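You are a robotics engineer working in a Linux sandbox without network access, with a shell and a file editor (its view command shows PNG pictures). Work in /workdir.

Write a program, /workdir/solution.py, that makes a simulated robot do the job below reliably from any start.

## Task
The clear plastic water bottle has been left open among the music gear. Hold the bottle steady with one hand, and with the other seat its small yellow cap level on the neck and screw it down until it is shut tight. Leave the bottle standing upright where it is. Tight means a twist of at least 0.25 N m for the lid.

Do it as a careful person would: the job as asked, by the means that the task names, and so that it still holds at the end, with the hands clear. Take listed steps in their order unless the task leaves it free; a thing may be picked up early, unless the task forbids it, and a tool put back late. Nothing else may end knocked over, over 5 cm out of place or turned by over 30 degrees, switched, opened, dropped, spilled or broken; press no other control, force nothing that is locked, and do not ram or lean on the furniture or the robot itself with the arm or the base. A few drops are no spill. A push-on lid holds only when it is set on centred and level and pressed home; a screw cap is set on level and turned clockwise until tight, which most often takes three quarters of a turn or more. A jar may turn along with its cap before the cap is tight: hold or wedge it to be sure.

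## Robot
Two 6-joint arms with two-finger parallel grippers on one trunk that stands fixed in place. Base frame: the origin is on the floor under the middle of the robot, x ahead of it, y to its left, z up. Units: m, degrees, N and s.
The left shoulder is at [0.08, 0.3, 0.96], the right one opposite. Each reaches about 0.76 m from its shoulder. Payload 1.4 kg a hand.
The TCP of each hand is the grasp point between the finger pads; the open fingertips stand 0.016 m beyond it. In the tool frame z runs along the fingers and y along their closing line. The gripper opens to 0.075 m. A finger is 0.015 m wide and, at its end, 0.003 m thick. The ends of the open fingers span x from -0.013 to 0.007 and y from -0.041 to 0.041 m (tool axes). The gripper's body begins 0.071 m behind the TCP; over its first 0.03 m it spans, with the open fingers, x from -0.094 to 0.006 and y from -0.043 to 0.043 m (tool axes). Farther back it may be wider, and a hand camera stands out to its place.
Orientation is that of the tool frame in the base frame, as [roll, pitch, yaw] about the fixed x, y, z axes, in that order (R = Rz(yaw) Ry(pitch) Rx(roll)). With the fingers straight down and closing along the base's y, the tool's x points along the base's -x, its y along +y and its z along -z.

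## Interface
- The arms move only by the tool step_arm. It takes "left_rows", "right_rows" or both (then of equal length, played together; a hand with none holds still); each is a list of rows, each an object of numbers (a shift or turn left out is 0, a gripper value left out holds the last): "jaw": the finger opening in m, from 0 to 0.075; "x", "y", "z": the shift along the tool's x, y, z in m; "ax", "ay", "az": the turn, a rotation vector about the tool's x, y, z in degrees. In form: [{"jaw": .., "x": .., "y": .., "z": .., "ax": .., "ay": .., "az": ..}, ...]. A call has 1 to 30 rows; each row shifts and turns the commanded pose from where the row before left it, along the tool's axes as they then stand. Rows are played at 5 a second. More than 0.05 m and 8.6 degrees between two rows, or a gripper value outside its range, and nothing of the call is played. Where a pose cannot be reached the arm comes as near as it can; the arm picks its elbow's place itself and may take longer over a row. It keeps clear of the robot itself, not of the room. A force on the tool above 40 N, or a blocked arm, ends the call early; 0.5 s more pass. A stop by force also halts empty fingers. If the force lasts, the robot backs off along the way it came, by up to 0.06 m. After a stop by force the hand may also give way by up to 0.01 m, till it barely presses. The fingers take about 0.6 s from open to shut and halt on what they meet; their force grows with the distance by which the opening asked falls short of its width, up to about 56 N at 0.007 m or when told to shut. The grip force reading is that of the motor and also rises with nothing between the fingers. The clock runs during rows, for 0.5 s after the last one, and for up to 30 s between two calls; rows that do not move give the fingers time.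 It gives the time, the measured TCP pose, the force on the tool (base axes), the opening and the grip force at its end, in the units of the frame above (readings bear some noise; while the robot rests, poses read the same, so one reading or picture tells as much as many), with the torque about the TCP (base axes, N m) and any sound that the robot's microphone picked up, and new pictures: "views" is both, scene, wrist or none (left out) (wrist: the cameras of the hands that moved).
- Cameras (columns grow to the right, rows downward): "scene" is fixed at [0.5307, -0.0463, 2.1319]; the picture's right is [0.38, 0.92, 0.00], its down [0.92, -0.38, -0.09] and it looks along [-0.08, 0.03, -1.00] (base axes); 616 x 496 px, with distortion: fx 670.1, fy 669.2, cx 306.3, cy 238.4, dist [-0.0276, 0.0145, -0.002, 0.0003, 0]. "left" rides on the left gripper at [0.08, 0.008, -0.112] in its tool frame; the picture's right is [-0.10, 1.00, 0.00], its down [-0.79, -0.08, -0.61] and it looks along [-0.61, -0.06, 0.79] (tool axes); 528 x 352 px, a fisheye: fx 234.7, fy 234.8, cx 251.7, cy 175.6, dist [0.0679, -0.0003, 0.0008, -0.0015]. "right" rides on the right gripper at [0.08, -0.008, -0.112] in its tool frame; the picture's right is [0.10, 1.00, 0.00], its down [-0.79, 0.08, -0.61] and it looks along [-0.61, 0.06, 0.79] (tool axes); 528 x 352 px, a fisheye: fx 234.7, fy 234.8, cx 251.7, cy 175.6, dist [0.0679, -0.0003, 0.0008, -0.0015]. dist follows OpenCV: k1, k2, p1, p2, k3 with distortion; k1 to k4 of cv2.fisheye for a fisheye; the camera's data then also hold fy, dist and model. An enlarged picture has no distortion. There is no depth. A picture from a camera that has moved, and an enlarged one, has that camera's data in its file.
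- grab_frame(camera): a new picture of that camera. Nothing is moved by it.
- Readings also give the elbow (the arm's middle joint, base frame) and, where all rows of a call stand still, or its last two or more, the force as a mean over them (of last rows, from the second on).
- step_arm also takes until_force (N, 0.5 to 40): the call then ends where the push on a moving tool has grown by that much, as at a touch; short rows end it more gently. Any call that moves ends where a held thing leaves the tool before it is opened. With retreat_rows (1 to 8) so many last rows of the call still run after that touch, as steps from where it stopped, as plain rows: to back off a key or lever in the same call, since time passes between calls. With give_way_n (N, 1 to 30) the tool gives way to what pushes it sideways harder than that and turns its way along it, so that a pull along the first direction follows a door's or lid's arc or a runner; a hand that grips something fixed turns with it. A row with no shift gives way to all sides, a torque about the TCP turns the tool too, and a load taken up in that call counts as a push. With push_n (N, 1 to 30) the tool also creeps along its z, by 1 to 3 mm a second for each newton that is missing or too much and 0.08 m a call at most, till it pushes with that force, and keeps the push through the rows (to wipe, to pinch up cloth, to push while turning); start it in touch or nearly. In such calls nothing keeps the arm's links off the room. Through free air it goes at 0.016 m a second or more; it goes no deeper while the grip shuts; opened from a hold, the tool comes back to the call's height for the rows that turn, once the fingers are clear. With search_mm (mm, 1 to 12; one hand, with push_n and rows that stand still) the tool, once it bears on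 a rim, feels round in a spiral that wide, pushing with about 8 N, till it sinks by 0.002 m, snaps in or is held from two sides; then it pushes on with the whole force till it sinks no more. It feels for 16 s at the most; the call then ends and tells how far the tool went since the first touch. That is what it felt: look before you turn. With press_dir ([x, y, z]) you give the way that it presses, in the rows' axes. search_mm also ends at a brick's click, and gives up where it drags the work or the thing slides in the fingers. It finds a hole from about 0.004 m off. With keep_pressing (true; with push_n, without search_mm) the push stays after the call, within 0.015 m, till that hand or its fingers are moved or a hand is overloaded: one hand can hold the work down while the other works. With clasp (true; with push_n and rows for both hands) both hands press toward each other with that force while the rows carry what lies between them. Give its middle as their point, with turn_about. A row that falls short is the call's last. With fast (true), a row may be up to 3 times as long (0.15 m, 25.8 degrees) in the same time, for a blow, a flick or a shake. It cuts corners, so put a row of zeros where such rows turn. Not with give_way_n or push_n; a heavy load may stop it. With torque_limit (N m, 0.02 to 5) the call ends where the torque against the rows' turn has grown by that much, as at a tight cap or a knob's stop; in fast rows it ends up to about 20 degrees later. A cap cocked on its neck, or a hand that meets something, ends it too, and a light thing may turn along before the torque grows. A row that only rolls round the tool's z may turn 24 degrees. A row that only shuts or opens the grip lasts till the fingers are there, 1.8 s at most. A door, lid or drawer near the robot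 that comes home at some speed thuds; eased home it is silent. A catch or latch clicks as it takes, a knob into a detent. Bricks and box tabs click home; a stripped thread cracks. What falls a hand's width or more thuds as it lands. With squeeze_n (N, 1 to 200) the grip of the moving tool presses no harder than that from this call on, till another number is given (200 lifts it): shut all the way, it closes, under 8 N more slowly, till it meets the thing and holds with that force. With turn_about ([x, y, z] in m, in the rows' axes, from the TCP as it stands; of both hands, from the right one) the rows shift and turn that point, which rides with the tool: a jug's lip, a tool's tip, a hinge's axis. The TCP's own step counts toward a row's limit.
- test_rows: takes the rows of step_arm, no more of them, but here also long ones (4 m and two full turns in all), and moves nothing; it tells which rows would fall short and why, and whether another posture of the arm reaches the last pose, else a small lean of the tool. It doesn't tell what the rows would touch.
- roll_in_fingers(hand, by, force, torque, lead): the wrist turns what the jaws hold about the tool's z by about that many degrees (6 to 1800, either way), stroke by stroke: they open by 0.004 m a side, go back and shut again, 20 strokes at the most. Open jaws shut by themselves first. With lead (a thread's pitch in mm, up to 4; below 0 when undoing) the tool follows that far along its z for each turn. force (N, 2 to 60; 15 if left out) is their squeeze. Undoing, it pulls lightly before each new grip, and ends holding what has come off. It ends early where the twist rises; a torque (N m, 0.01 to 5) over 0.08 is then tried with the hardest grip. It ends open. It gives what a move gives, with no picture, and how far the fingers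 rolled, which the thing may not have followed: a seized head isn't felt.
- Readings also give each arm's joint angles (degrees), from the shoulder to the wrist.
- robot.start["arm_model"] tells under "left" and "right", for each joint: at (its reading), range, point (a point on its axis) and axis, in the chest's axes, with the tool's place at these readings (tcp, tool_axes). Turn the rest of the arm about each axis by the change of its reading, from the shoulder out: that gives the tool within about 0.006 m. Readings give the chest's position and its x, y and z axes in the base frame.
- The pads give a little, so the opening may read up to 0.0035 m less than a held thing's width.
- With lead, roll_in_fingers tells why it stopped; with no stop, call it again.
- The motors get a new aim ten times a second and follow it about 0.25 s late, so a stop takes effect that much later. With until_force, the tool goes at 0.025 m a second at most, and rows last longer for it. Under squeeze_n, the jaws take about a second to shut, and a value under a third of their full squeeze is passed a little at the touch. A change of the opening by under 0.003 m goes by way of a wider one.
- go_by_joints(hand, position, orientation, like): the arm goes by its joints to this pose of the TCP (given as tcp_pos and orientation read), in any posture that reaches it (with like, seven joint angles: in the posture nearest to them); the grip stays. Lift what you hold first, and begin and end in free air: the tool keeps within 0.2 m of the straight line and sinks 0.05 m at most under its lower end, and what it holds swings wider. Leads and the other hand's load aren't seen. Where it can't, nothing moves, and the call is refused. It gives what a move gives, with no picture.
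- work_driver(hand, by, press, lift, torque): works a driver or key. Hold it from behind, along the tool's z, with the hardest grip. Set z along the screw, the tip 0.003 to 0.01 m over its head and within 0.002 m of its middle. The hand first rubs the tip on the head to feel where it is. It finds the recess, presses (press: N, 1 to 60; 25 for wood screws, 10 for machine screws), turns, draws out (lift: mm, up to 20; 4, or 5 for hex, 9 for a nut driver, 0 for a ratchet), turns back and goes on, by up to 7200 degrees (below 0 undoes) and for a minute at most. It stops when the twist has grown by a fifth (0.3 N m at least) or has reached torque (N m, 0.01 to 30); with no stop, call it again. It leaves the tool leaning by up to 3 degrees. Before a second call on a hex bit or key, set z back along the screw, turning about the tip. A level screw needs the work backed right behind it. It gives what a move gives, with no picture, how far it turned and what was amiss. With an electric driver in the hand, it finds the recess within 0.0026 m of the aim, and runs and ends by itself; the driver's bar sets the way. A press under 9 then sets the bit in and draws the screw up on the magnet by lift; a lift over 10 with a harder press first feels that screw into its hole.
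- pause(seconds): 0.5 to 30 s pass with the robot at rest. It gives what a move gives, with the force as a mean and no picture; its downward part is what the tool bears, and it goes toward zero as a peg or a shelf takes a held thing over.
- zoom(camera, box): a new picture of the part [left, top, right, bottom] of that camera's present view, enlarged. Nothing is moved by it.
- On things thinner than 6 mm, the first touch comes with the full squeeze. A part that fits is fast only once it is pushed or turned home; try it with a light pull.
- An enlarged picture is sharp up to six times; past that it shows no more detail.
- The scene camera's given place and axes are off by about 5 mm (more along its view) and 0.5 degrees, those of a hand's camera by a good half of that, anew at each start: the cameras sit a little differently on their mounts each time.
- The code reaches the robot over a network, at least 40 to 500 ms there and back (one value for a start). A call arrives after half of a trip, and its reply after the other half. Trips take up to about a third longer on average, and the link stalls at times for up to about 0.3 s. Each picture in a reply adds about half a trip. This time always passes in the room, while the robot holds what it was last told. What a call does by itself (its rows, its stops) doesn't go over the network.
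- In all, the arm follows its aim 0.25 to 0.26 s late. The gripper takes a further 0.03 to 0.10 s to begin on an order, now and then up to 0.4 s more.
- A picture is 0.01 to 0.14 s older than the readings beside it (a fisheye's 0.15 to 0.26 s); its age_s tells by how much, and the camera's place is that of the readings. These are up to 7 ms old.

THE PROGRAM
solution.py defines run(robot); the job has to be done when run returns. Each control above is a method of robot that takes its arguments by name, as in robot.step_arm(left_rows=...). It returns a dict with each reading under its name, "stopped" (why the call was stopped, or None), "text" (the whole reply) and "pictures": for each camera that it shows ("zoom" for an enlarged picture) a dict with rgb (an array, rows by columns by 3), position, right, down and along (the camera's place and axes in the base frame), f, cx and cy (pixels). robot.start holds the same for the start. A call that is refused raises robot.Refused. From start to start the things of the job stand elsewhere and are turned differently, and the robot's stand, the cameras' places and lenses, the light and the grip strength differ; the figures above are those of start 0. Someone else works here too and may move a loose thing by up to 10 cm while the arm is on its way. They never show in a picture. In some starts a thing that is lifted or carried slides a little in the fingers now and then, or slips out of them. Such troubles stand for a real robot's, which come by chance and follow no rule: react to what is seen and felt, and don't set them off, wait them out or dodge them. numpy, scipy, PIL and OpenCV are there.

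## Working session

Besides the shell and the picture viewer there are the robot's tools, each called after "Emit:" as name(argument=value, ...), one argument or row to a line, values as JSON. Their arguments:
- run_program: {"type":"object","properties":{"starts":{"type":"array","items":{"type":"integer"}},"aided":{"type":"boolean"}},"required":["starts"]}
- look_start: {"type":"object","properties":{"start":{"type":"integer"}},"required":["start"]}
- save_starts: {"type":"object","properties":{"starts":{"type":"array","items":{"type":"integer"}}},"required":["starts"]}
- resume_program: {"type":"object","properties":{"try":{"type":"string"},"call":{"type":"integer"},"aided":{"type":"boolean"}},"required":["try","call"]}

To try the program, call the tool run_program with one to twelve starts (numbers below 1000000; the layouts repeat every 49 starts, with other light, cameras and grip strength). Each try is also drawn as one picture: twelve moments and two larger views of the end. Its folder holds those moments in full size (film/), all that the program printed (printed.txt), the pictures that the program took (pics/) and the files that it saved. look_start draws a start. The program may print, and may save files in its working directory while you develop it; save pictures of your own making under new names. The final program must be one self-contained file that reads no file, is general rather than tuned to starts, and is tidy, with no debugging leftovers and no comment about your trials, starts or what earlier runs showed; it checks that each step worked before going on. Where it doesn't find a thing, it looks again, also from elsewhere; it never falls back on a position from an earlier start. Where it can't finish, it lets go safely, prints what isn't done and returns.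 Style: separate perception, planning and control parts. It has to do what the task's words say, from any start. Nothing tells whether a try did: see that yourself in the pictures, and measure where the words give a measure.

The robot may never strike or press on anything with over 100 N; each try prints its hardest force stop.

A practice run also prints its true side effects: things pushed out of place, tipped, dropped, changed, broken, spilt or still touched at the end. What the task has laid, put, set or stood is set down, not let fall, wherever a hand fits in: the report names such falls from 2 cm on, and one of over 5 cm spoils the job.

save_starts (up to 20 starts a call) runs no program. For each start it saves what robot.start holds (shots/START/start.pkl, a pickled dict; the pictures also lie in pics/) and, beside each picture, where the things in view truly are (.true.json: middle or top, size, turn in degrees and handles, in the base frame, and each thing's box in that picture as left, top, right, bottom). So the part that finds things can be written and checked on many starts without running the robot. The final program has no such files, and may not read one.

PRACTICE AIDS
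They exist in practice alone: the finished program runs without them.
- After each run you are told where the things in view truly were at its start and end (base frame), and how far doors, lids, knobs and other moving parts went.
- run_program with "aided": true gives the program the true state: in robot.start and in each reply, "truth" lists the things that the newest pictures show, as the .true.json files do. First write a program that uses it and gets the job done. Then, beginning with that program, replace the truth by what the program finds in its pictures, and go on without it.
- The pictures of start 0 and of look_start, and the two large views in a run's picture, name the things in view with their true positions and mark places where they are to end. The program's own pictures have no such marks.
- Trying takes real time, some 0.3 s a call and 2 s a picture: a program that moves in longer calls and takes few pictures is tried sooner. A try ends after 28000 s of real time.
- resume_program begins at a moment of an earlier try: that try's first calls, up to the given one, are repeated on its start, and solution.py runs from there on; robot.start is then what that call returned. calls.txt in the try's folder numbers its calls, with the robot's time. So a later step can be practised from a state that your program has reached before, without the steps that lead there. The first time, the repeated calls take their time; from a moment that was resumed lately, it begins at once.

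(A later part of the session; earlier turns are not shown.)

```bash
cd /workdir && ls && wc -l src/*.py && cat dev/build.sh && cat src/a_head.py
```

```text
__pycache__
dev
pics
runs
shots
solution.py
src
start0
  112 src/a_head.py
  341 src/b_percep.py
   54 src/c_kin.py
  251 src/d_plan.py
  256 src/e_ctrl.py
  493 src/f_job.py
 1507 total
#!/bin/bash
# build.sh [extra.py]: debug build;  build.sh final: clean build
cd /workdir
if [ "$1" = final ]; then cat src/[a-f]*.py | grep -v '#D$' > solution.py
else cat src/[a-f]*.py dev/dbg.py ${1:+dev/$1} > solution.py; fi
python3 -m py_compile solution.py && wc -l solution.py
"""Screw the yellow cap onto the water bottle: one hand holds the bottle, the other caps it."""
from contextlib import suppress
from dataclasses import dataclass, replace
from functools import cached_property, partial
from itertools import product

import cv2
import numpy as np
from scipy import ndimage
from scipy.spatial.transform import Rotation

UP = np.array([0.0, 0.0, 1.0])
HANDS = ("left", "right")

# Sizes in m. Heights on the bottle count from its foot, those on the cap from its open rim.
TABLE_Z = 0.75
BOTTLE_RADIUS = 0.032
LABEL_RADIUS, LABEL_LOW, LABEL_HIGH = 0.0316, 0.0654, 0.114
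RING_RADIUS, RING_LOW, RING_HIGH = 0.0155, 0.198, 0.2023
LIP_HEIGHT, ROUND_NECK, RIM_SEATED, RIM_TIGHT = 0.213, 0.211, 0.2066, 0.2035
CAP_RADIUS, CAP_HEIGHT = 0.016, 0.013
CAP_PROFILE = ((0.0156, 0.0), (0.0159, 0.0006), (0.0156, 0.0105), (0.0150, 0.0122), (0.0138, 0.0130))
SEARCH_X, SEARCH_Y = (0.25, 0.85), (-0.35, 0.35)
# A finger's outline from its back round the tip to its pad: tool x, y beyond the pad's face, and z.
FINGER_CORNERS = np.array([[6.8, 17.6, -37.7], [6.2, 7.5, -12.3], [6.0, 2.65, 15.8], [4.9, 0.2, 15.6],
                           [-5.0, 0.0, 15.2], [-17.6, 0.0, 1.0], [-48.0, 2.1, -32.7]]) / 1000


# ---------------------------------------------------------------- geometry

def unit(v):
    return v / np.linalg.norm(v, axis=-1, keepdims=True)


def turn(rotvec):
    return Rotation.from_rotvec(rotvec).as_matrix()


def rotvec_of(matrix):
    return Rotation.from_matrix(matrix).as_rotvec()


def turn_between(a, b):
    """The shortest turn that takes direction a to direction b."""
    axis = np.cross(a, b)
    size = np.linalg.norm(axis)
    return np.eye(3) if size < 1e-9 else turn(axis / size * np.arctan2(size, a @ b))


def angle_between(a, b):
    return np.degrees(np.arctan2(np.linalg.norm(np.cross(a, b)), a @ b))


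def heading(azimuth):
    return np.array([np.cos(np.radians(azimuth)), np.sin(np.radians(azimuth)), 0.0])


def azimuth_of(v):
    return np.degrees(np.arctan2(v[1], v[0]))


def tool_axes(azimuth, lean):
    """Tool axes with a level closing line and the fingers leaning from the plumb line toward the azimuth."""
    ahead, s, c = heading(azimuth), np.sin(np.radians(lean)), np.cos(np.radians(lean))
    return np.column_stack([-c * ahead - s * UP, heading(azimuth + 90), s * ahead - c * UP])


@dataclass
class Pose:
    """A place and a set of axes."""
    p: np.ndarray
    R: np.ndarray

    def __matmul__(self, other):
        return Pose(self.point(other.p), self.R @ other.R)

    def point(self, local):
        return self.p + np.asarray(local) @ self.R.T

    def inverse(self):
        return Pose(-self.R.T @ self.p, self.R.T)

    def moved(self, shift):
        return Pose(self.p + shift, self.R)

    def spun(self, about, degrees):
        """This pose turned round the axis of another."""
        return about @ Pose(np.zeros(3), turn(np.radians(degrees) * UP)) @ about.inverse() @ self

    def toward(self, other, share):
        return Pose(self.p + share * (other.p - self.p), turn(share * rotvec_of(other.R @ self.R.T)) @ self.R)

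    def gap_to(self, other):
        """Distance in m and angle in degrees."""
        return np.linalg.norm(other.p - self.p), np.degrees(np.linalg.norm(rotvec_of(other.R @ self.R.T)))

    @property
    def axis(self):
        return self.R[:, 2]


def line(start, end, stride, swing):
    """Poses from one to the other, at most stride (m) and swing (degrees) apart, without the first."""
    distance, angle = start.gap_to(end)
    count = max(1, int(np.ceil(max(distance / stride, angle / swing))))
    return [start.toward(end, (i + 1) / count) for i in range(count)]


def upright(place, axis=UP):
    """The pose of a round thing with this foot and axis."""
    return Pose(np.array(place, float), turn_between(UP, axis))
```

```bash
cd /workdir && cat src/f_job.py
```

```text
# ---------------------------------------------------------------- the job

PINCH_SQUEEZE, TWIST_SQUEEZE, HOLD_SQUEEZE = 25, 35, 30
DESK_DIP, NECK_DIP = 0.8, 0.35
CAP_GAPS, BOTTLE_GAPS = (0.027, 0.034), (0.054, 0.066)
# The twist is read with the wrist's friction in it, about 0.12 N m.
FIRM_TWIST, HARD_TWIST = 0.45, 0.65
CLOCKWISE, TURN_STEP, THREAD_TURN, LONGEST_TURN = -1, 8.0, 330.0, 600.0
# The neck's distance from the camera is the least sure measure, so each new seating takes it for a little more or less.
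DEPTH_TRIALS = (0.0005, -0.001, 0.002, 0.0, -0.0025, 0.0035, 0.001, -0.0015)
HOVER = LIP_HEIGHT + 0.007
ATTEMPTS = 8


def grips(arm, gaps):
    return arm.jaw == 0.0 and gaps[0] < arm.gap < gaps[1]


def offset_of(seat):
    """How far off the bottle's axis (m) and how aslant (degrees) a cap with this pose in the bottle's frame is."""
    return np.hypot(*seat.p[:2]), angle_between(seat.axis, UP)


def centred(bottle, cap):
    """The bottle's pose, moved under the cap if that is round the neck: the cap shows better than the ring."""
    x, y, rim = bottle.inverse().point(cap.p)
    return bottle.moved(bottle.R @ [x, y, 0.0]) if rim < ROUND_NECK and np.hypot(x, y) < 0.01 else bottle


class Job:
    """The steps of the job. Each hand works in the frame of its own readings, on what its own camera shows."""

    def __init__(self, robot):
        link = Link(robot)
        self.arms = {hand: Arm(link, hand) for hand in HANDS}
        self.cameras = {hand: Camera(link, hand, self.arms[hand]) for hand in HANDS}
        self.scene = Camera(link, "scene")
        self.foot = self.cap_place = None     # where the bottle and the cap stand on the desk
        self.errors = {}                      # how the readings of each hand shift and tilt the cap there
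        self.watch = {}                       # how cameras at rest saw the bottle
        self.pinch = self.grasp = None        # how the cap was taken, and its pose in that hand while it is held
        self.origin = None                    # the cap's pose on the desk, as that hand saw it
        self.neck = self.hold_azimuth = None  # the bottle's pose as that hand sees it, and whence the other holds it
        self.seat = None                      # the cap's pose in the bottle's frame
        self.stroke = self.turned = 0.0       # the angle of a stroke, and how far the cap has been turned in all
        self.ready = self.cap_on = self.tight = False

    @property
    def desk(self):
        return Desk(self.cap_place, self.foot, self.errors)

    @property
    def capper(self):
        return self.arms[self.pinch.hand]

    @property
    def holder(self):
        return self.arms[other(self.pinch.hand)]

    def work(self):
        if not self.ready:
            self.get_ready()
        self.fetch_cap()
        self.capper.move(waiting_pose(self.pinch.hand, self.foot, self.pinch.lean))
        self.hold_bottle()
        self.cap_bottle()

    # ------------------------------------------------------------ looking round

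    def get_ready(self):
        for hand, arm in self.arms.items():
            arm.anchor()
            arm.move(arm.pose.moved(max(TABLE_Z + 0.23 - arm.pose.p[2], 0.0) * UP), 0.04)
            for azimuth in (0, -30, 30):
                arm.move(Pose(np.array([0.38, side_of(hand) * 0.27, 1.1]), tool_axes(azimuth, 62)), 0.04, LOOSE_OPENING)
                self.cameras[hand].calibrate()
                if self.cameras[hand].mount_support > 0.85:
                    break
            say('calibrated', hand, self.cameras[hand].mount_support, self.cameras[hand].mount_error)  #D
            arm.move(lookout_pose(hand, 0), 0.04)
        self.ready = True

    def survey(self, mark, hands, not_at=None):
        """The foot of the cap or the bottle, found by the fixed camera or else by these hands from post after post."""
        fit = self.scene.search(mark, not_at)
        if fit is not None and fit.support < SURE_SUPPORT:
            if not any(self.cameras[hand].sight(mark, upright(fit.foot), 0.03) for hand in hands):
                fit = None
        for post, hand in product(range(len(LOOKOUTS)), hands):
            if fit is None:
                self.arms[hand].enter(lookout_pose(hand, post), 0.04)
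                fit = self.cameras[hand].search(mark, not_at)
                if fit is not None:
                    fit.foot -= self.error_of(self.cameras[hand], RING if mark is CAP else CAP)
                self.arms[hand].leave()
        say('survey', 'cap' if mark is CAP else 'bottle', fit and fit.foot, true=True)  #D
        return None if fit is None else fit.foot

    def error_of(self, camera, mark):
        """How far a hand's camera places a thing from where the fixed camera does; nothing if they do not both see it."""
        sure = self.scene.search(mark)
        seen = sure and camera.sight(mark, upright(sure.foot), 0.035)
        return seen.foot - sure.foot if seen else 0.0

    def find_bottle(self, hands, cap):
        """Find the bottle, and do not take the cap at the given point for its ring."""
        foot = self.survey(CAPPED_RING, hands) if self.cap_on else self.survey(RING, hands, cap)
        if foot is None:
            raise Trouble("the bottle is not to be seen")
        self.foot = foot

    def watch_bottle(self, idle_hand):
        """Note how the cameras that are to stay put see the bottle."""
        fits = {camera: camera.sight(RING, upright(self.foot), 0.025) for camera in (self.scene, self.cameras[idle_hand])}
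        self.watch = {camera: fit for camera, fit in fits.items() if fit is not None}

    def check_bottle(self):
        """The bottle may be hidden by the hand, but it may not show anywhere else than before."""
        for camera, before in self.watch.items():
            now = camera.sight(RING, before.pose)
            if now is not None and np.linalg.norm(now.foot - before.foot) < 0.015:
                return
        for camera, before in self.watch.items():
            now = camera.search(RING, self.cap_place + CAP.height * UP)
            if now is not None and np.linalg.norm(now.foot - before.foot) > 0.015:
                raise Trouble("the bottle has been moved")

    def bottle_stands(self):
        return any(camera.sight(RING, upright(self.foot), 0.025) for camera in (self.scene, *self.cameras.values()))

    # ------------------------------------------------------------ the cap on the desk

    def fetch_cap(self):
        """Take the cap with a hand that can put it on; first shift it if it lies where that hand cannot get at it."""
        for _ in range(3):
            on_bottle = None if self.neck is None else self.foot + LIP_HEIGHT * UP
            place = self.survey(CAP, () if self.cap_on else HANDS, on_bottle)
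            self.cap_on = place is None and on_bottle is not None
            if self.cap_on:
                return
            if place is None:
                raise Trouble("the cap is not to be seen")
            self.cap_place, self.turned = place, 0.0
            self.find_bottle(HANDS, place + CAP.height * UP)
            margin, pinch = self.desk.plan_pick(place)
            say('plan', margin, pinch)  #D
            if margin < ENOUGH and self.shift_cap(max(margin + 0.002, SCANT)):
                continue
            if margin < SCANT:
                break
            self.take_cap(pinch, SHORTS[:1])
            self.capper.leave()
            return
        self.errors.clear()
        raise Trouble("no hand can get at the cap")

    def shift_cap(self, least):
        """Shift the cap to a better spot if there is one, and a pinch of at least this margin; tell whether there was."""
        margin, pinch = self.desk.plan_shift()
        is_clear = self.bare_desk_test()
        spot = self.desk.plan_spot(pinch, is_clear) if margin >= least else None
        say('shift', margin, pinch, spot)  #D
        if spot is None:
            return False
        self.take_cap(pinch, SHORTS)
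        better = self.desk.plan_spot(self.pinch, is_clear)
        self.put_cap_down(spot if better is None else better)
        self.capper.move(lookout_pose(pinch.hand, 0), 0.04)
        return True

    def bare_desk_test(self):
        """A test whether any camera shows bare desk along a way; each picture is aligned by the cap in it."""
        tests = []
        for camera in (self.scene, *self.cameras.values()):
            fit = self.grasp is None and camera.sight(CAP, upright(self.cap_place), 0.035)
            tests.append(bare_desk(camera.wide(self.cap_place - fit.pose.p if fit else 0.0), self.cap_place, self.foot))
        return lambda way: any(test(way) for test in tests)

    def take_cap(self, pinch, shorts):
        """Come down on the cap look by look. The last looks, from the side and in the hand's shadow, only refine its place."""
        arm, camera = self.arms[pinch.hand], self.cameras[pinch.hand]
        planned = min(self.desk.margin(pinch, self.cap_place), ENOUGH)
        high, low = self.desk.plan_approach(pinch, self.cap_place)
        self.watch_bottle(other(pinch.hand))
        arm.move(high, 0.04, PINCH_OPENING)
        self.check_bottle()
        arm.enter(low, 0.025)
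        rep(arm, 'low')  #D
        self.check_bottle()
        cap = upright(self.cap_place + 0.008 * UP)
        for reach, tilt, swing, lift in ((0.035, 7.0, 12, LOOK_LIFT), (0.008, 4.0, 6, 0.018)):
            cap = camera.measure(cap_outline, cap, CAP.height, 0.022, reach, tilt, CAP_SUPPORT)
            if cap is None:
                raise Trouble("the cap is no longer where it was seen")
            pinch = self.adapt(pinch, cap, swing, shorts, planned - 0.006)
            arm.enter(pinch.pose(cap).moved(lift * UP), 0.007)
        for swing, lift in ((2, 0.004), (0, 0.0)):
            seen = camera.measure(cap_side_outline, cap, CAP.height, 0.022, 0.007, 2.0)
            cap = cap if seen is None else Pose(seen.p, cap.R)
            pinch = self.adapt(pinch, cap, swing, shorts, planned - 0.015)
            if lift:
                arm.enter(pinch.pose(cap).moved(lift * UP), 0.005)
        self.pinch, self.origin = pinch, cap
        self.close_on(cap, pinch.pose(cap), PINCH_SQUEEZE, DESK_DIP)

    def adapt(self, pinch, cap, swing, shorts, least):
        """Note how the hand sees the cap, and swing the pinch by up to so many degrees to keep the least margin given."""
        self.errors[pinch.hand] = cap.moved(-self.cap_place)
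        choices = product(pinch.azimuth + np.arange(-swing, swing + 1, 2), shorts)
        pinches = [replace(pinch, azimuth=azimuth, short=short) for azimuth, short in choices]
        margin, pinch = self.desk.best_pinch(pinches, self.cap_place)
        say('replan', margin, pinch, 'slack', slack(pinch.hand, pinch.pose(cap)))  #D
        if margin < max(least, SCANT):
            raise Trouble(f"the cap lies too far for this pinch of the {pinch.hand} hand")
        return pinch

    def close_on(self, cap, tool, squeeze, dip):
        """Go the last bit to this tool pose and pinch the cap."""
        arm = self.capper
        arm.move(tool, 0.0025)
        arm.settle(tool, 0.0015, 0.0012)
        rep(arm, 'at cap', tool)  #D
        if arm.pose.gap_to(tool)[0] > 0.0045:
            raise Trouble("the hand does not get to the cap")
        arm.grip(squeeze, dip)
        rep(arm, 'pinched', tool)  #D
        if not grips(arm, CAP_GAPS):
            raise Trouble("the fingers missed the cap")
        self.grasp = arm.pose.inverse() @ cap

    def put_cap_down(self, spot):
        """Carry the cap low over the desk to a spot and set it down there."""
        arm = self.capper
        target = placing(arm.pose, self.grasp, self.origin.moved(spot - self.cap_place))
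        arm.move(arm.pose.moved((target.p[2] + SLIDE_LIFT - arm.pose.p[2]) * UP), 0.005)
        arm.move(target.moved(SLIDE_LIFT * UP), 0.012)
        arm.way_in = [*self.desk.plan_approach(self.pinch, spot), target.moved(0.03 * UP)]
        arm.move(target, 0.003, press=0.006)
        rep(arm, 'set down', target)  #D
        arm.release(PINCH_OPENING)
        self.grasp, self.cap_place = None, spot
        arm.leave()

    # ------------------------------------------------------------ the bottle

    def hold_bottle(self):
        for _ in range(3):
            try:
                return self.take_bottle()
            except Trouble as trouble:
                print(f"Looking for the bottle again: {trouble}.")
                self.release_bottle()
                self.find_bottle([self.holder.hand], self.grasp and self.capper.pose.point(self.grasp.p))
                if capping_margin(self.pinch.hand, self.pinch.lean, self.foot) < ENOUGH:
                    break
                self.capper.move(waiting_pose(self.pinch.hand, self.foot, self.pinch.lean))
        raise Trouble("the bottle could not be taken hold of")

    def take_bottle(self):
        arm, camera = self.holder, self.cameras[self.holder.hand]
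        _, azimuth = plan_hold(arm.hand, self.foot)
        bottle = upright(self.foot)
        arm.move(within_reach(arm.hand, hold_pose(bottle, azimuth, 0.075, 0.17)), 0.04, WIDE_OPENING)
        bottle = camera.measure(ring_outline, bottle.moved(0.01 * UP), RING.height, 0.02, 0.045, 6.0)
        for back, stride, reach, tilt in ((HOLD_RUN_UP, 0.025, 0.022, 6.0), (0.045, 0.008, 0.007, 3.0)):
            if bottle is not None:
                arm.enter(hold_pose(bottle, azimuth, back), stride)
                rep(arm, 'run-up', hold_pose(bottle, azimuth, back))  #D
                bottle = camera.measure(bottle_outline, bottle, 0.125, 0.085, reach, tilt)
        if bottle is None:
            raise Trouble("the bottle is no longer where it was seen")
        arm.way_in[-1] = hold_pose(bottle, azimuth, HOLD_RUN_UP)
        for back, across in ((0.035, 0.002), (0.0, 0.0015)):
            arm.move(hold_pose(bottle, azimuth, back), 0.008)
            arm.settle(hold_pose(bottle, azimuth, back), across, 0.004)
        rep(arm, 'at bottle', hold_pose(bottle, azimuth))  #D
        arm.grip(HOLD_SQUEEZE)
        rep(arm, 'holding')  #D
        if not grips(arm, BOTTLE_GAPS):
            raise Trouble("the fingers missed the bottle")
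        self.hold_azimuth = azimuth

    def release_bottle(self):
        self.holder.release(WIDE_OPENING)
        self.holder.leave()
        self.holder.move(lookout_pose(self.holder.hand, 0), 0.04)

    # ------------------------------------------------------------ the cap on the bottle

    def cap_bottle(self):
        self.come_over_neck()
        if self.cap_on:
            self.pinch_again(CLOCKWISE)
        for farther in DEPTH_TRIALS:
            if not self.cap_on:
                self.line_cap_up()
                self.lower_cap(farther)
            if self.is_seated() and self.screw_cap():
                return
            self.lift_cap_off()
        raise Trouble("the cap does not take the thread")

    def look_at_neck(self, reach=0.006):
        """Measure anew the bottle's pose and the cap's, in the hand or on the neck."""
        self.capper.rest()
        camera, tool = self.cameras[self.pinch.hand], self.capper.pose
        for widen in (1.0, 2.0):
            neck = camera.measure(ring_outline, self.neck, RING.height, 0.022, widen * reach, 3.0 * widen)
            if neck is None:
                continue
            cap, roll = (neck @ self.seat, 3.0) if self.grasp is None else (between_pads(tool @ self.grasp, tool), 0.1)
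            cap = camera.measure(cap_side_outline, cap, CAP.height, 0.02, 0.005 * widen, (roll * widen, 5.0 * widen), CAP_SUPPORT)
            if cap is not None:
                seat = neck.inverse() @ cap  #D
                say('neck', seat.p, np.radians(seat.axis[:2] * 3.283), 'h', tool.inverse().point(cap.p), true=True)  #D
                self.neck = centred(neck, cap)
                self.seat, self.grasp = self.neck.inverse() @ cap, self.grasp and tool.inverse() @ cap
                return
        if neck is not None and self.grasp is None:
            self.cap_on = False
        raise Trouble(f"the {'cap' if neck else 'neck'} is not where it should be")

    def over_neck(self, height):
        """The tool's pose that has the held cap on the bottle's axis, with its rim at this height."""
        return placing(self.capper.pose, self.grasp, self.neck @ upright(height * UP))

    def stroke_start(self, tools, least=0.0):
        """Choose the next stroke from these tool poses round the neck; return the pose with which it begins."""
        self.stroke, start = plan_stroke(self.pinch.hand, tools, self.neck, self.hold_azimuth)
        if self.stroke < least:
            raise Trouble("the neck is out of reach")
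        say('stroke', self.stroke, 'az %.0f lean %.0f slack %.0f' % (azimuth_of(start.axis), angle_between(start.axis, -self.neck.axis), 1e3 * slack(self.pinch.hand, start)))  #D
        return start

    def come_over_neck(self):
        arm = self.capper
        ring = self.foot + self.origin.p - self.cap_place + RING.height * UP
        self.neck = upright(ring - RING.height * self.origin.axis, self.origin.axis)
        self.seat = upright(RIM_SEATED * UP)
        start = self.stroke_start([replace(self.pinch, bank=0.0).pose(self.neck, LIP_HEIGHT)])
        for lift in (0.055, 0.035):
            arm.enter(within_reach(arm.hand, start.moved(lift * UP - 0.01 * heading(azimuth_of(start.axis)))), 0.02)
        self.look_at_neck(0.022)

    def line_cap_up(self):
        """Bring the held cap level and centred just over the neck."""
        arm = self.capper
        target = self.stroke_start([self.over_neck(HOVER)])
        if self.seat.p[2] > HOVER + 0.01:
            target = target.moved(0.008 * self.neck.axis)
        for _ in range(5):
            arm.move(target, 0.004)
            arm.settle(target, 0.002, 0.0025)
            rep(arm, 'line up', target)  #D
            self.look_at_neck()
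            off, slant = offset_of(self.seat)
            if off < 0.003 and slant < 2.0 and abs(self.seat.p[2] - HOVER) < 0.0035:
                return
            target = self.over_neck(HOVER)

    def lower_cap(self, farther):
        """Land the cap on the neck, a little short since pressing slides it outward. If it goes in, press it onto the thread."""
        snap(self)  #D
        arm, sight = self.capper, azimuth_of(self.capper.pose.axis)
        outward = unit(heading(sight) + heading(natural_azimuth(arm.hand, self.neck.p)))
        self.cap_on = True
        arm.land(self.grasp.p, self.neck.point(LIP_HEIGHT * UP) + farther * heading(sight) - 0.001 * outward, 0.007)
        rep(arm, 'seated')  #D
        self.look_at_neck()
        for press in (0.003, 0.008, 0.012):
            if self.is_seated() or self.seat.p[2] > ROUND_NECK or offset_of(self.seat)[1] > 5.0:
                return
            arm.move(self.over_neck(RIM_SEATED), 0.0015, press=press)
            rep(arm, 'seated')  #D
            self.look_at_neck()

    def is_seated(self, height=RIM_SEATED):
        off, slant = offset_of(self.seat)
        return self.seat.p[2] < height + 0.0013 and off < 0.004 and slant < 6.0

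    def twist(self, sense):
        """Turn the cap through one stroke; tell whether it came to resist."""
        arm, start, twists = self.capper, self.capper.pose, []
        angles = np.linspace(0.0, self.stroke, int(np.ceil(self.stroke / TURN_STEP)) + 1)
        for before, angle in zip(angles, angles[1:]):
            path = [start.spun(self.neck, sense * part) for part in np.linspace(before, angle, 3)[1:]]
            arm.trace(path, press=0.005 if sense == CLOCKWISE else 0.0)
            self.turned -= sense * (angle - before)
            twists.append(arm.reading("torque") @ self.neck.axis)
            turned(self, angle)  #D
            if twists[-1] > HARD_TWIST or sum(twist > FIRM_TWIST for twist in twists) >= 3:
                return True
        return False

    def open_pinch(self):
        """Let go of the cap on the neck, and look how it sits."""
        self.neck = self.neck.moved((self.capper.pose @ self.grasp).p - (self.neck @ self.seat).p)
        self.capper.release(LOOSE_OPENING)
        self.grasp = None
        self.look_at_neck()

    def pinch_again(self, sense):
        """Swing the open hand round the cap on the neck, and pinch it for a stroke in this sense."""
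        arm = self.capper
        start = self.stroke_start([Pinch(arm.hand, 0.0, lean).pose(self.neck, self.seat.p[2]) for lean in TURN_LEANS], 10.0)
        start = self.neck.inverse() @ start.spun(self.neck, 0.0 if sense == CLOCKWISE else -self.stroke)
        arm.move(self.neck @ start.moved(0.003 * UP), 0.004, LOOSE_OPENING)
        self.look_at_neck(0.008)
        self.close_on(self.neck @ self.seat, self.neck @ start, TWIST_SQUEEZE, NECK_DIP)

    def screw_cap(self):
        """Turn stroke by stroke until the cap resists; tell whether it then sits level and all the way down."""
        while True:
            resists = self.twist(CLOCKWISE)
            self.open_pinch()
            self.tight = resists and self.is_seated(RIM_TIGHT)
            if self.tight:
                return True
            if resists or self.turned > LONGEST_TURN:
                self.pinch_again(-CLOCKWISE)
                return False
            self.pinch_again(CLOCKWISE)

    def lift_cap_off(self):
        """Turn the cap back as far as it may have been screwed on, and lift it off the neck."""
        self.turned = min(self.turned, THREAD_TURN)
        while self.turned > 0:
            self.twist(-CLOCKWISE)
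            self.open_pinch()
            self.pinch_again(-CLOCKWISE if self.turned > 0 else CLOCKWISE)
        self.turned = 0.0
        self.capper.move(self.capper.pose.moved((LIP_HEIGHT + 0.01 - self.seat.p[2]) * self.neck.axis), 0.003)
        self.look_at_neck()
        if self.seat.p[2] < LIP_HEIGHT:
            raise Trouble("the cap does not come off the neck")
        self.cap_on = False

    # ------------------------------------------------------------ ending

    def put_cap_back(self):
        """Set the held cap down where it came from, or on bare desk nearby if the bottle is now too close to that."""
        spot = self.desk.plan_return(self.pinch, self.bare_desk_test())
        for pose in self.desk.plan_approach(self.pinch, spot):
            self.capper.move(pose, 0.025)
        self.put_cap_down(spot)

    def withdraw(self):
        """Leave the cap on the neck or on the desk and the bottle standing, and take the hands away."""
        if self.pinch is not None:
            arm = self.capper
            if self.grasp is not None and grips(arm, CAP_GAPS) and not self.cap_on:
                arm.leave()
                arm.move(lookout_pose(arm.hand, 0))
                self.release_bottle()
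                self.put_cap_back()
            self.grasp = None
            arm.release(PINCH_OPENING)
            if arm.way_in:
                arm.move(arm.pose.moved(np.clip(arm.way_in[-1].p[2] - arm.pose.p[2], 0.0, 0.025) * UP), 0.008)
            arm.leave()
            arm.move(lookout_pose(arm.hand, 0), 0.04)
            self.release_bottle()
        for hand, arm in self.arms.items():
            arm.leave()
            if self.ready:
                arm.move(lookout_pose(hand, 0), 0.04)


def attempt(step):
    """Tell whether a step worked, and say why if it did not."""
    try:
        step()
    except Trouble as trouble:
        print(f"Setback: {trouble}.")
        if STOP_AT_TROUBLE: raise  #D
        return False
    return True


def run(robot):
    job = Job(robot)
    for _ in range(ATTEMPTS):
        attempt(job.work)
        hands_clear = any(attempt(job.withdraw) for _ in range(3))
        if job.tight or not hands_clear:
            break
    print("The cap is screwed on tight." if job.tight else "Not done: the cap is not screwed on tight.")
    if not hands_clear:
        print("Not done: the hands could not be taken clear.")
    elif job.foot is not None:
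        print("The bottle stands free." if job.bottle_stands() else "Not done: the bottle is not seen standing in its place.")
```

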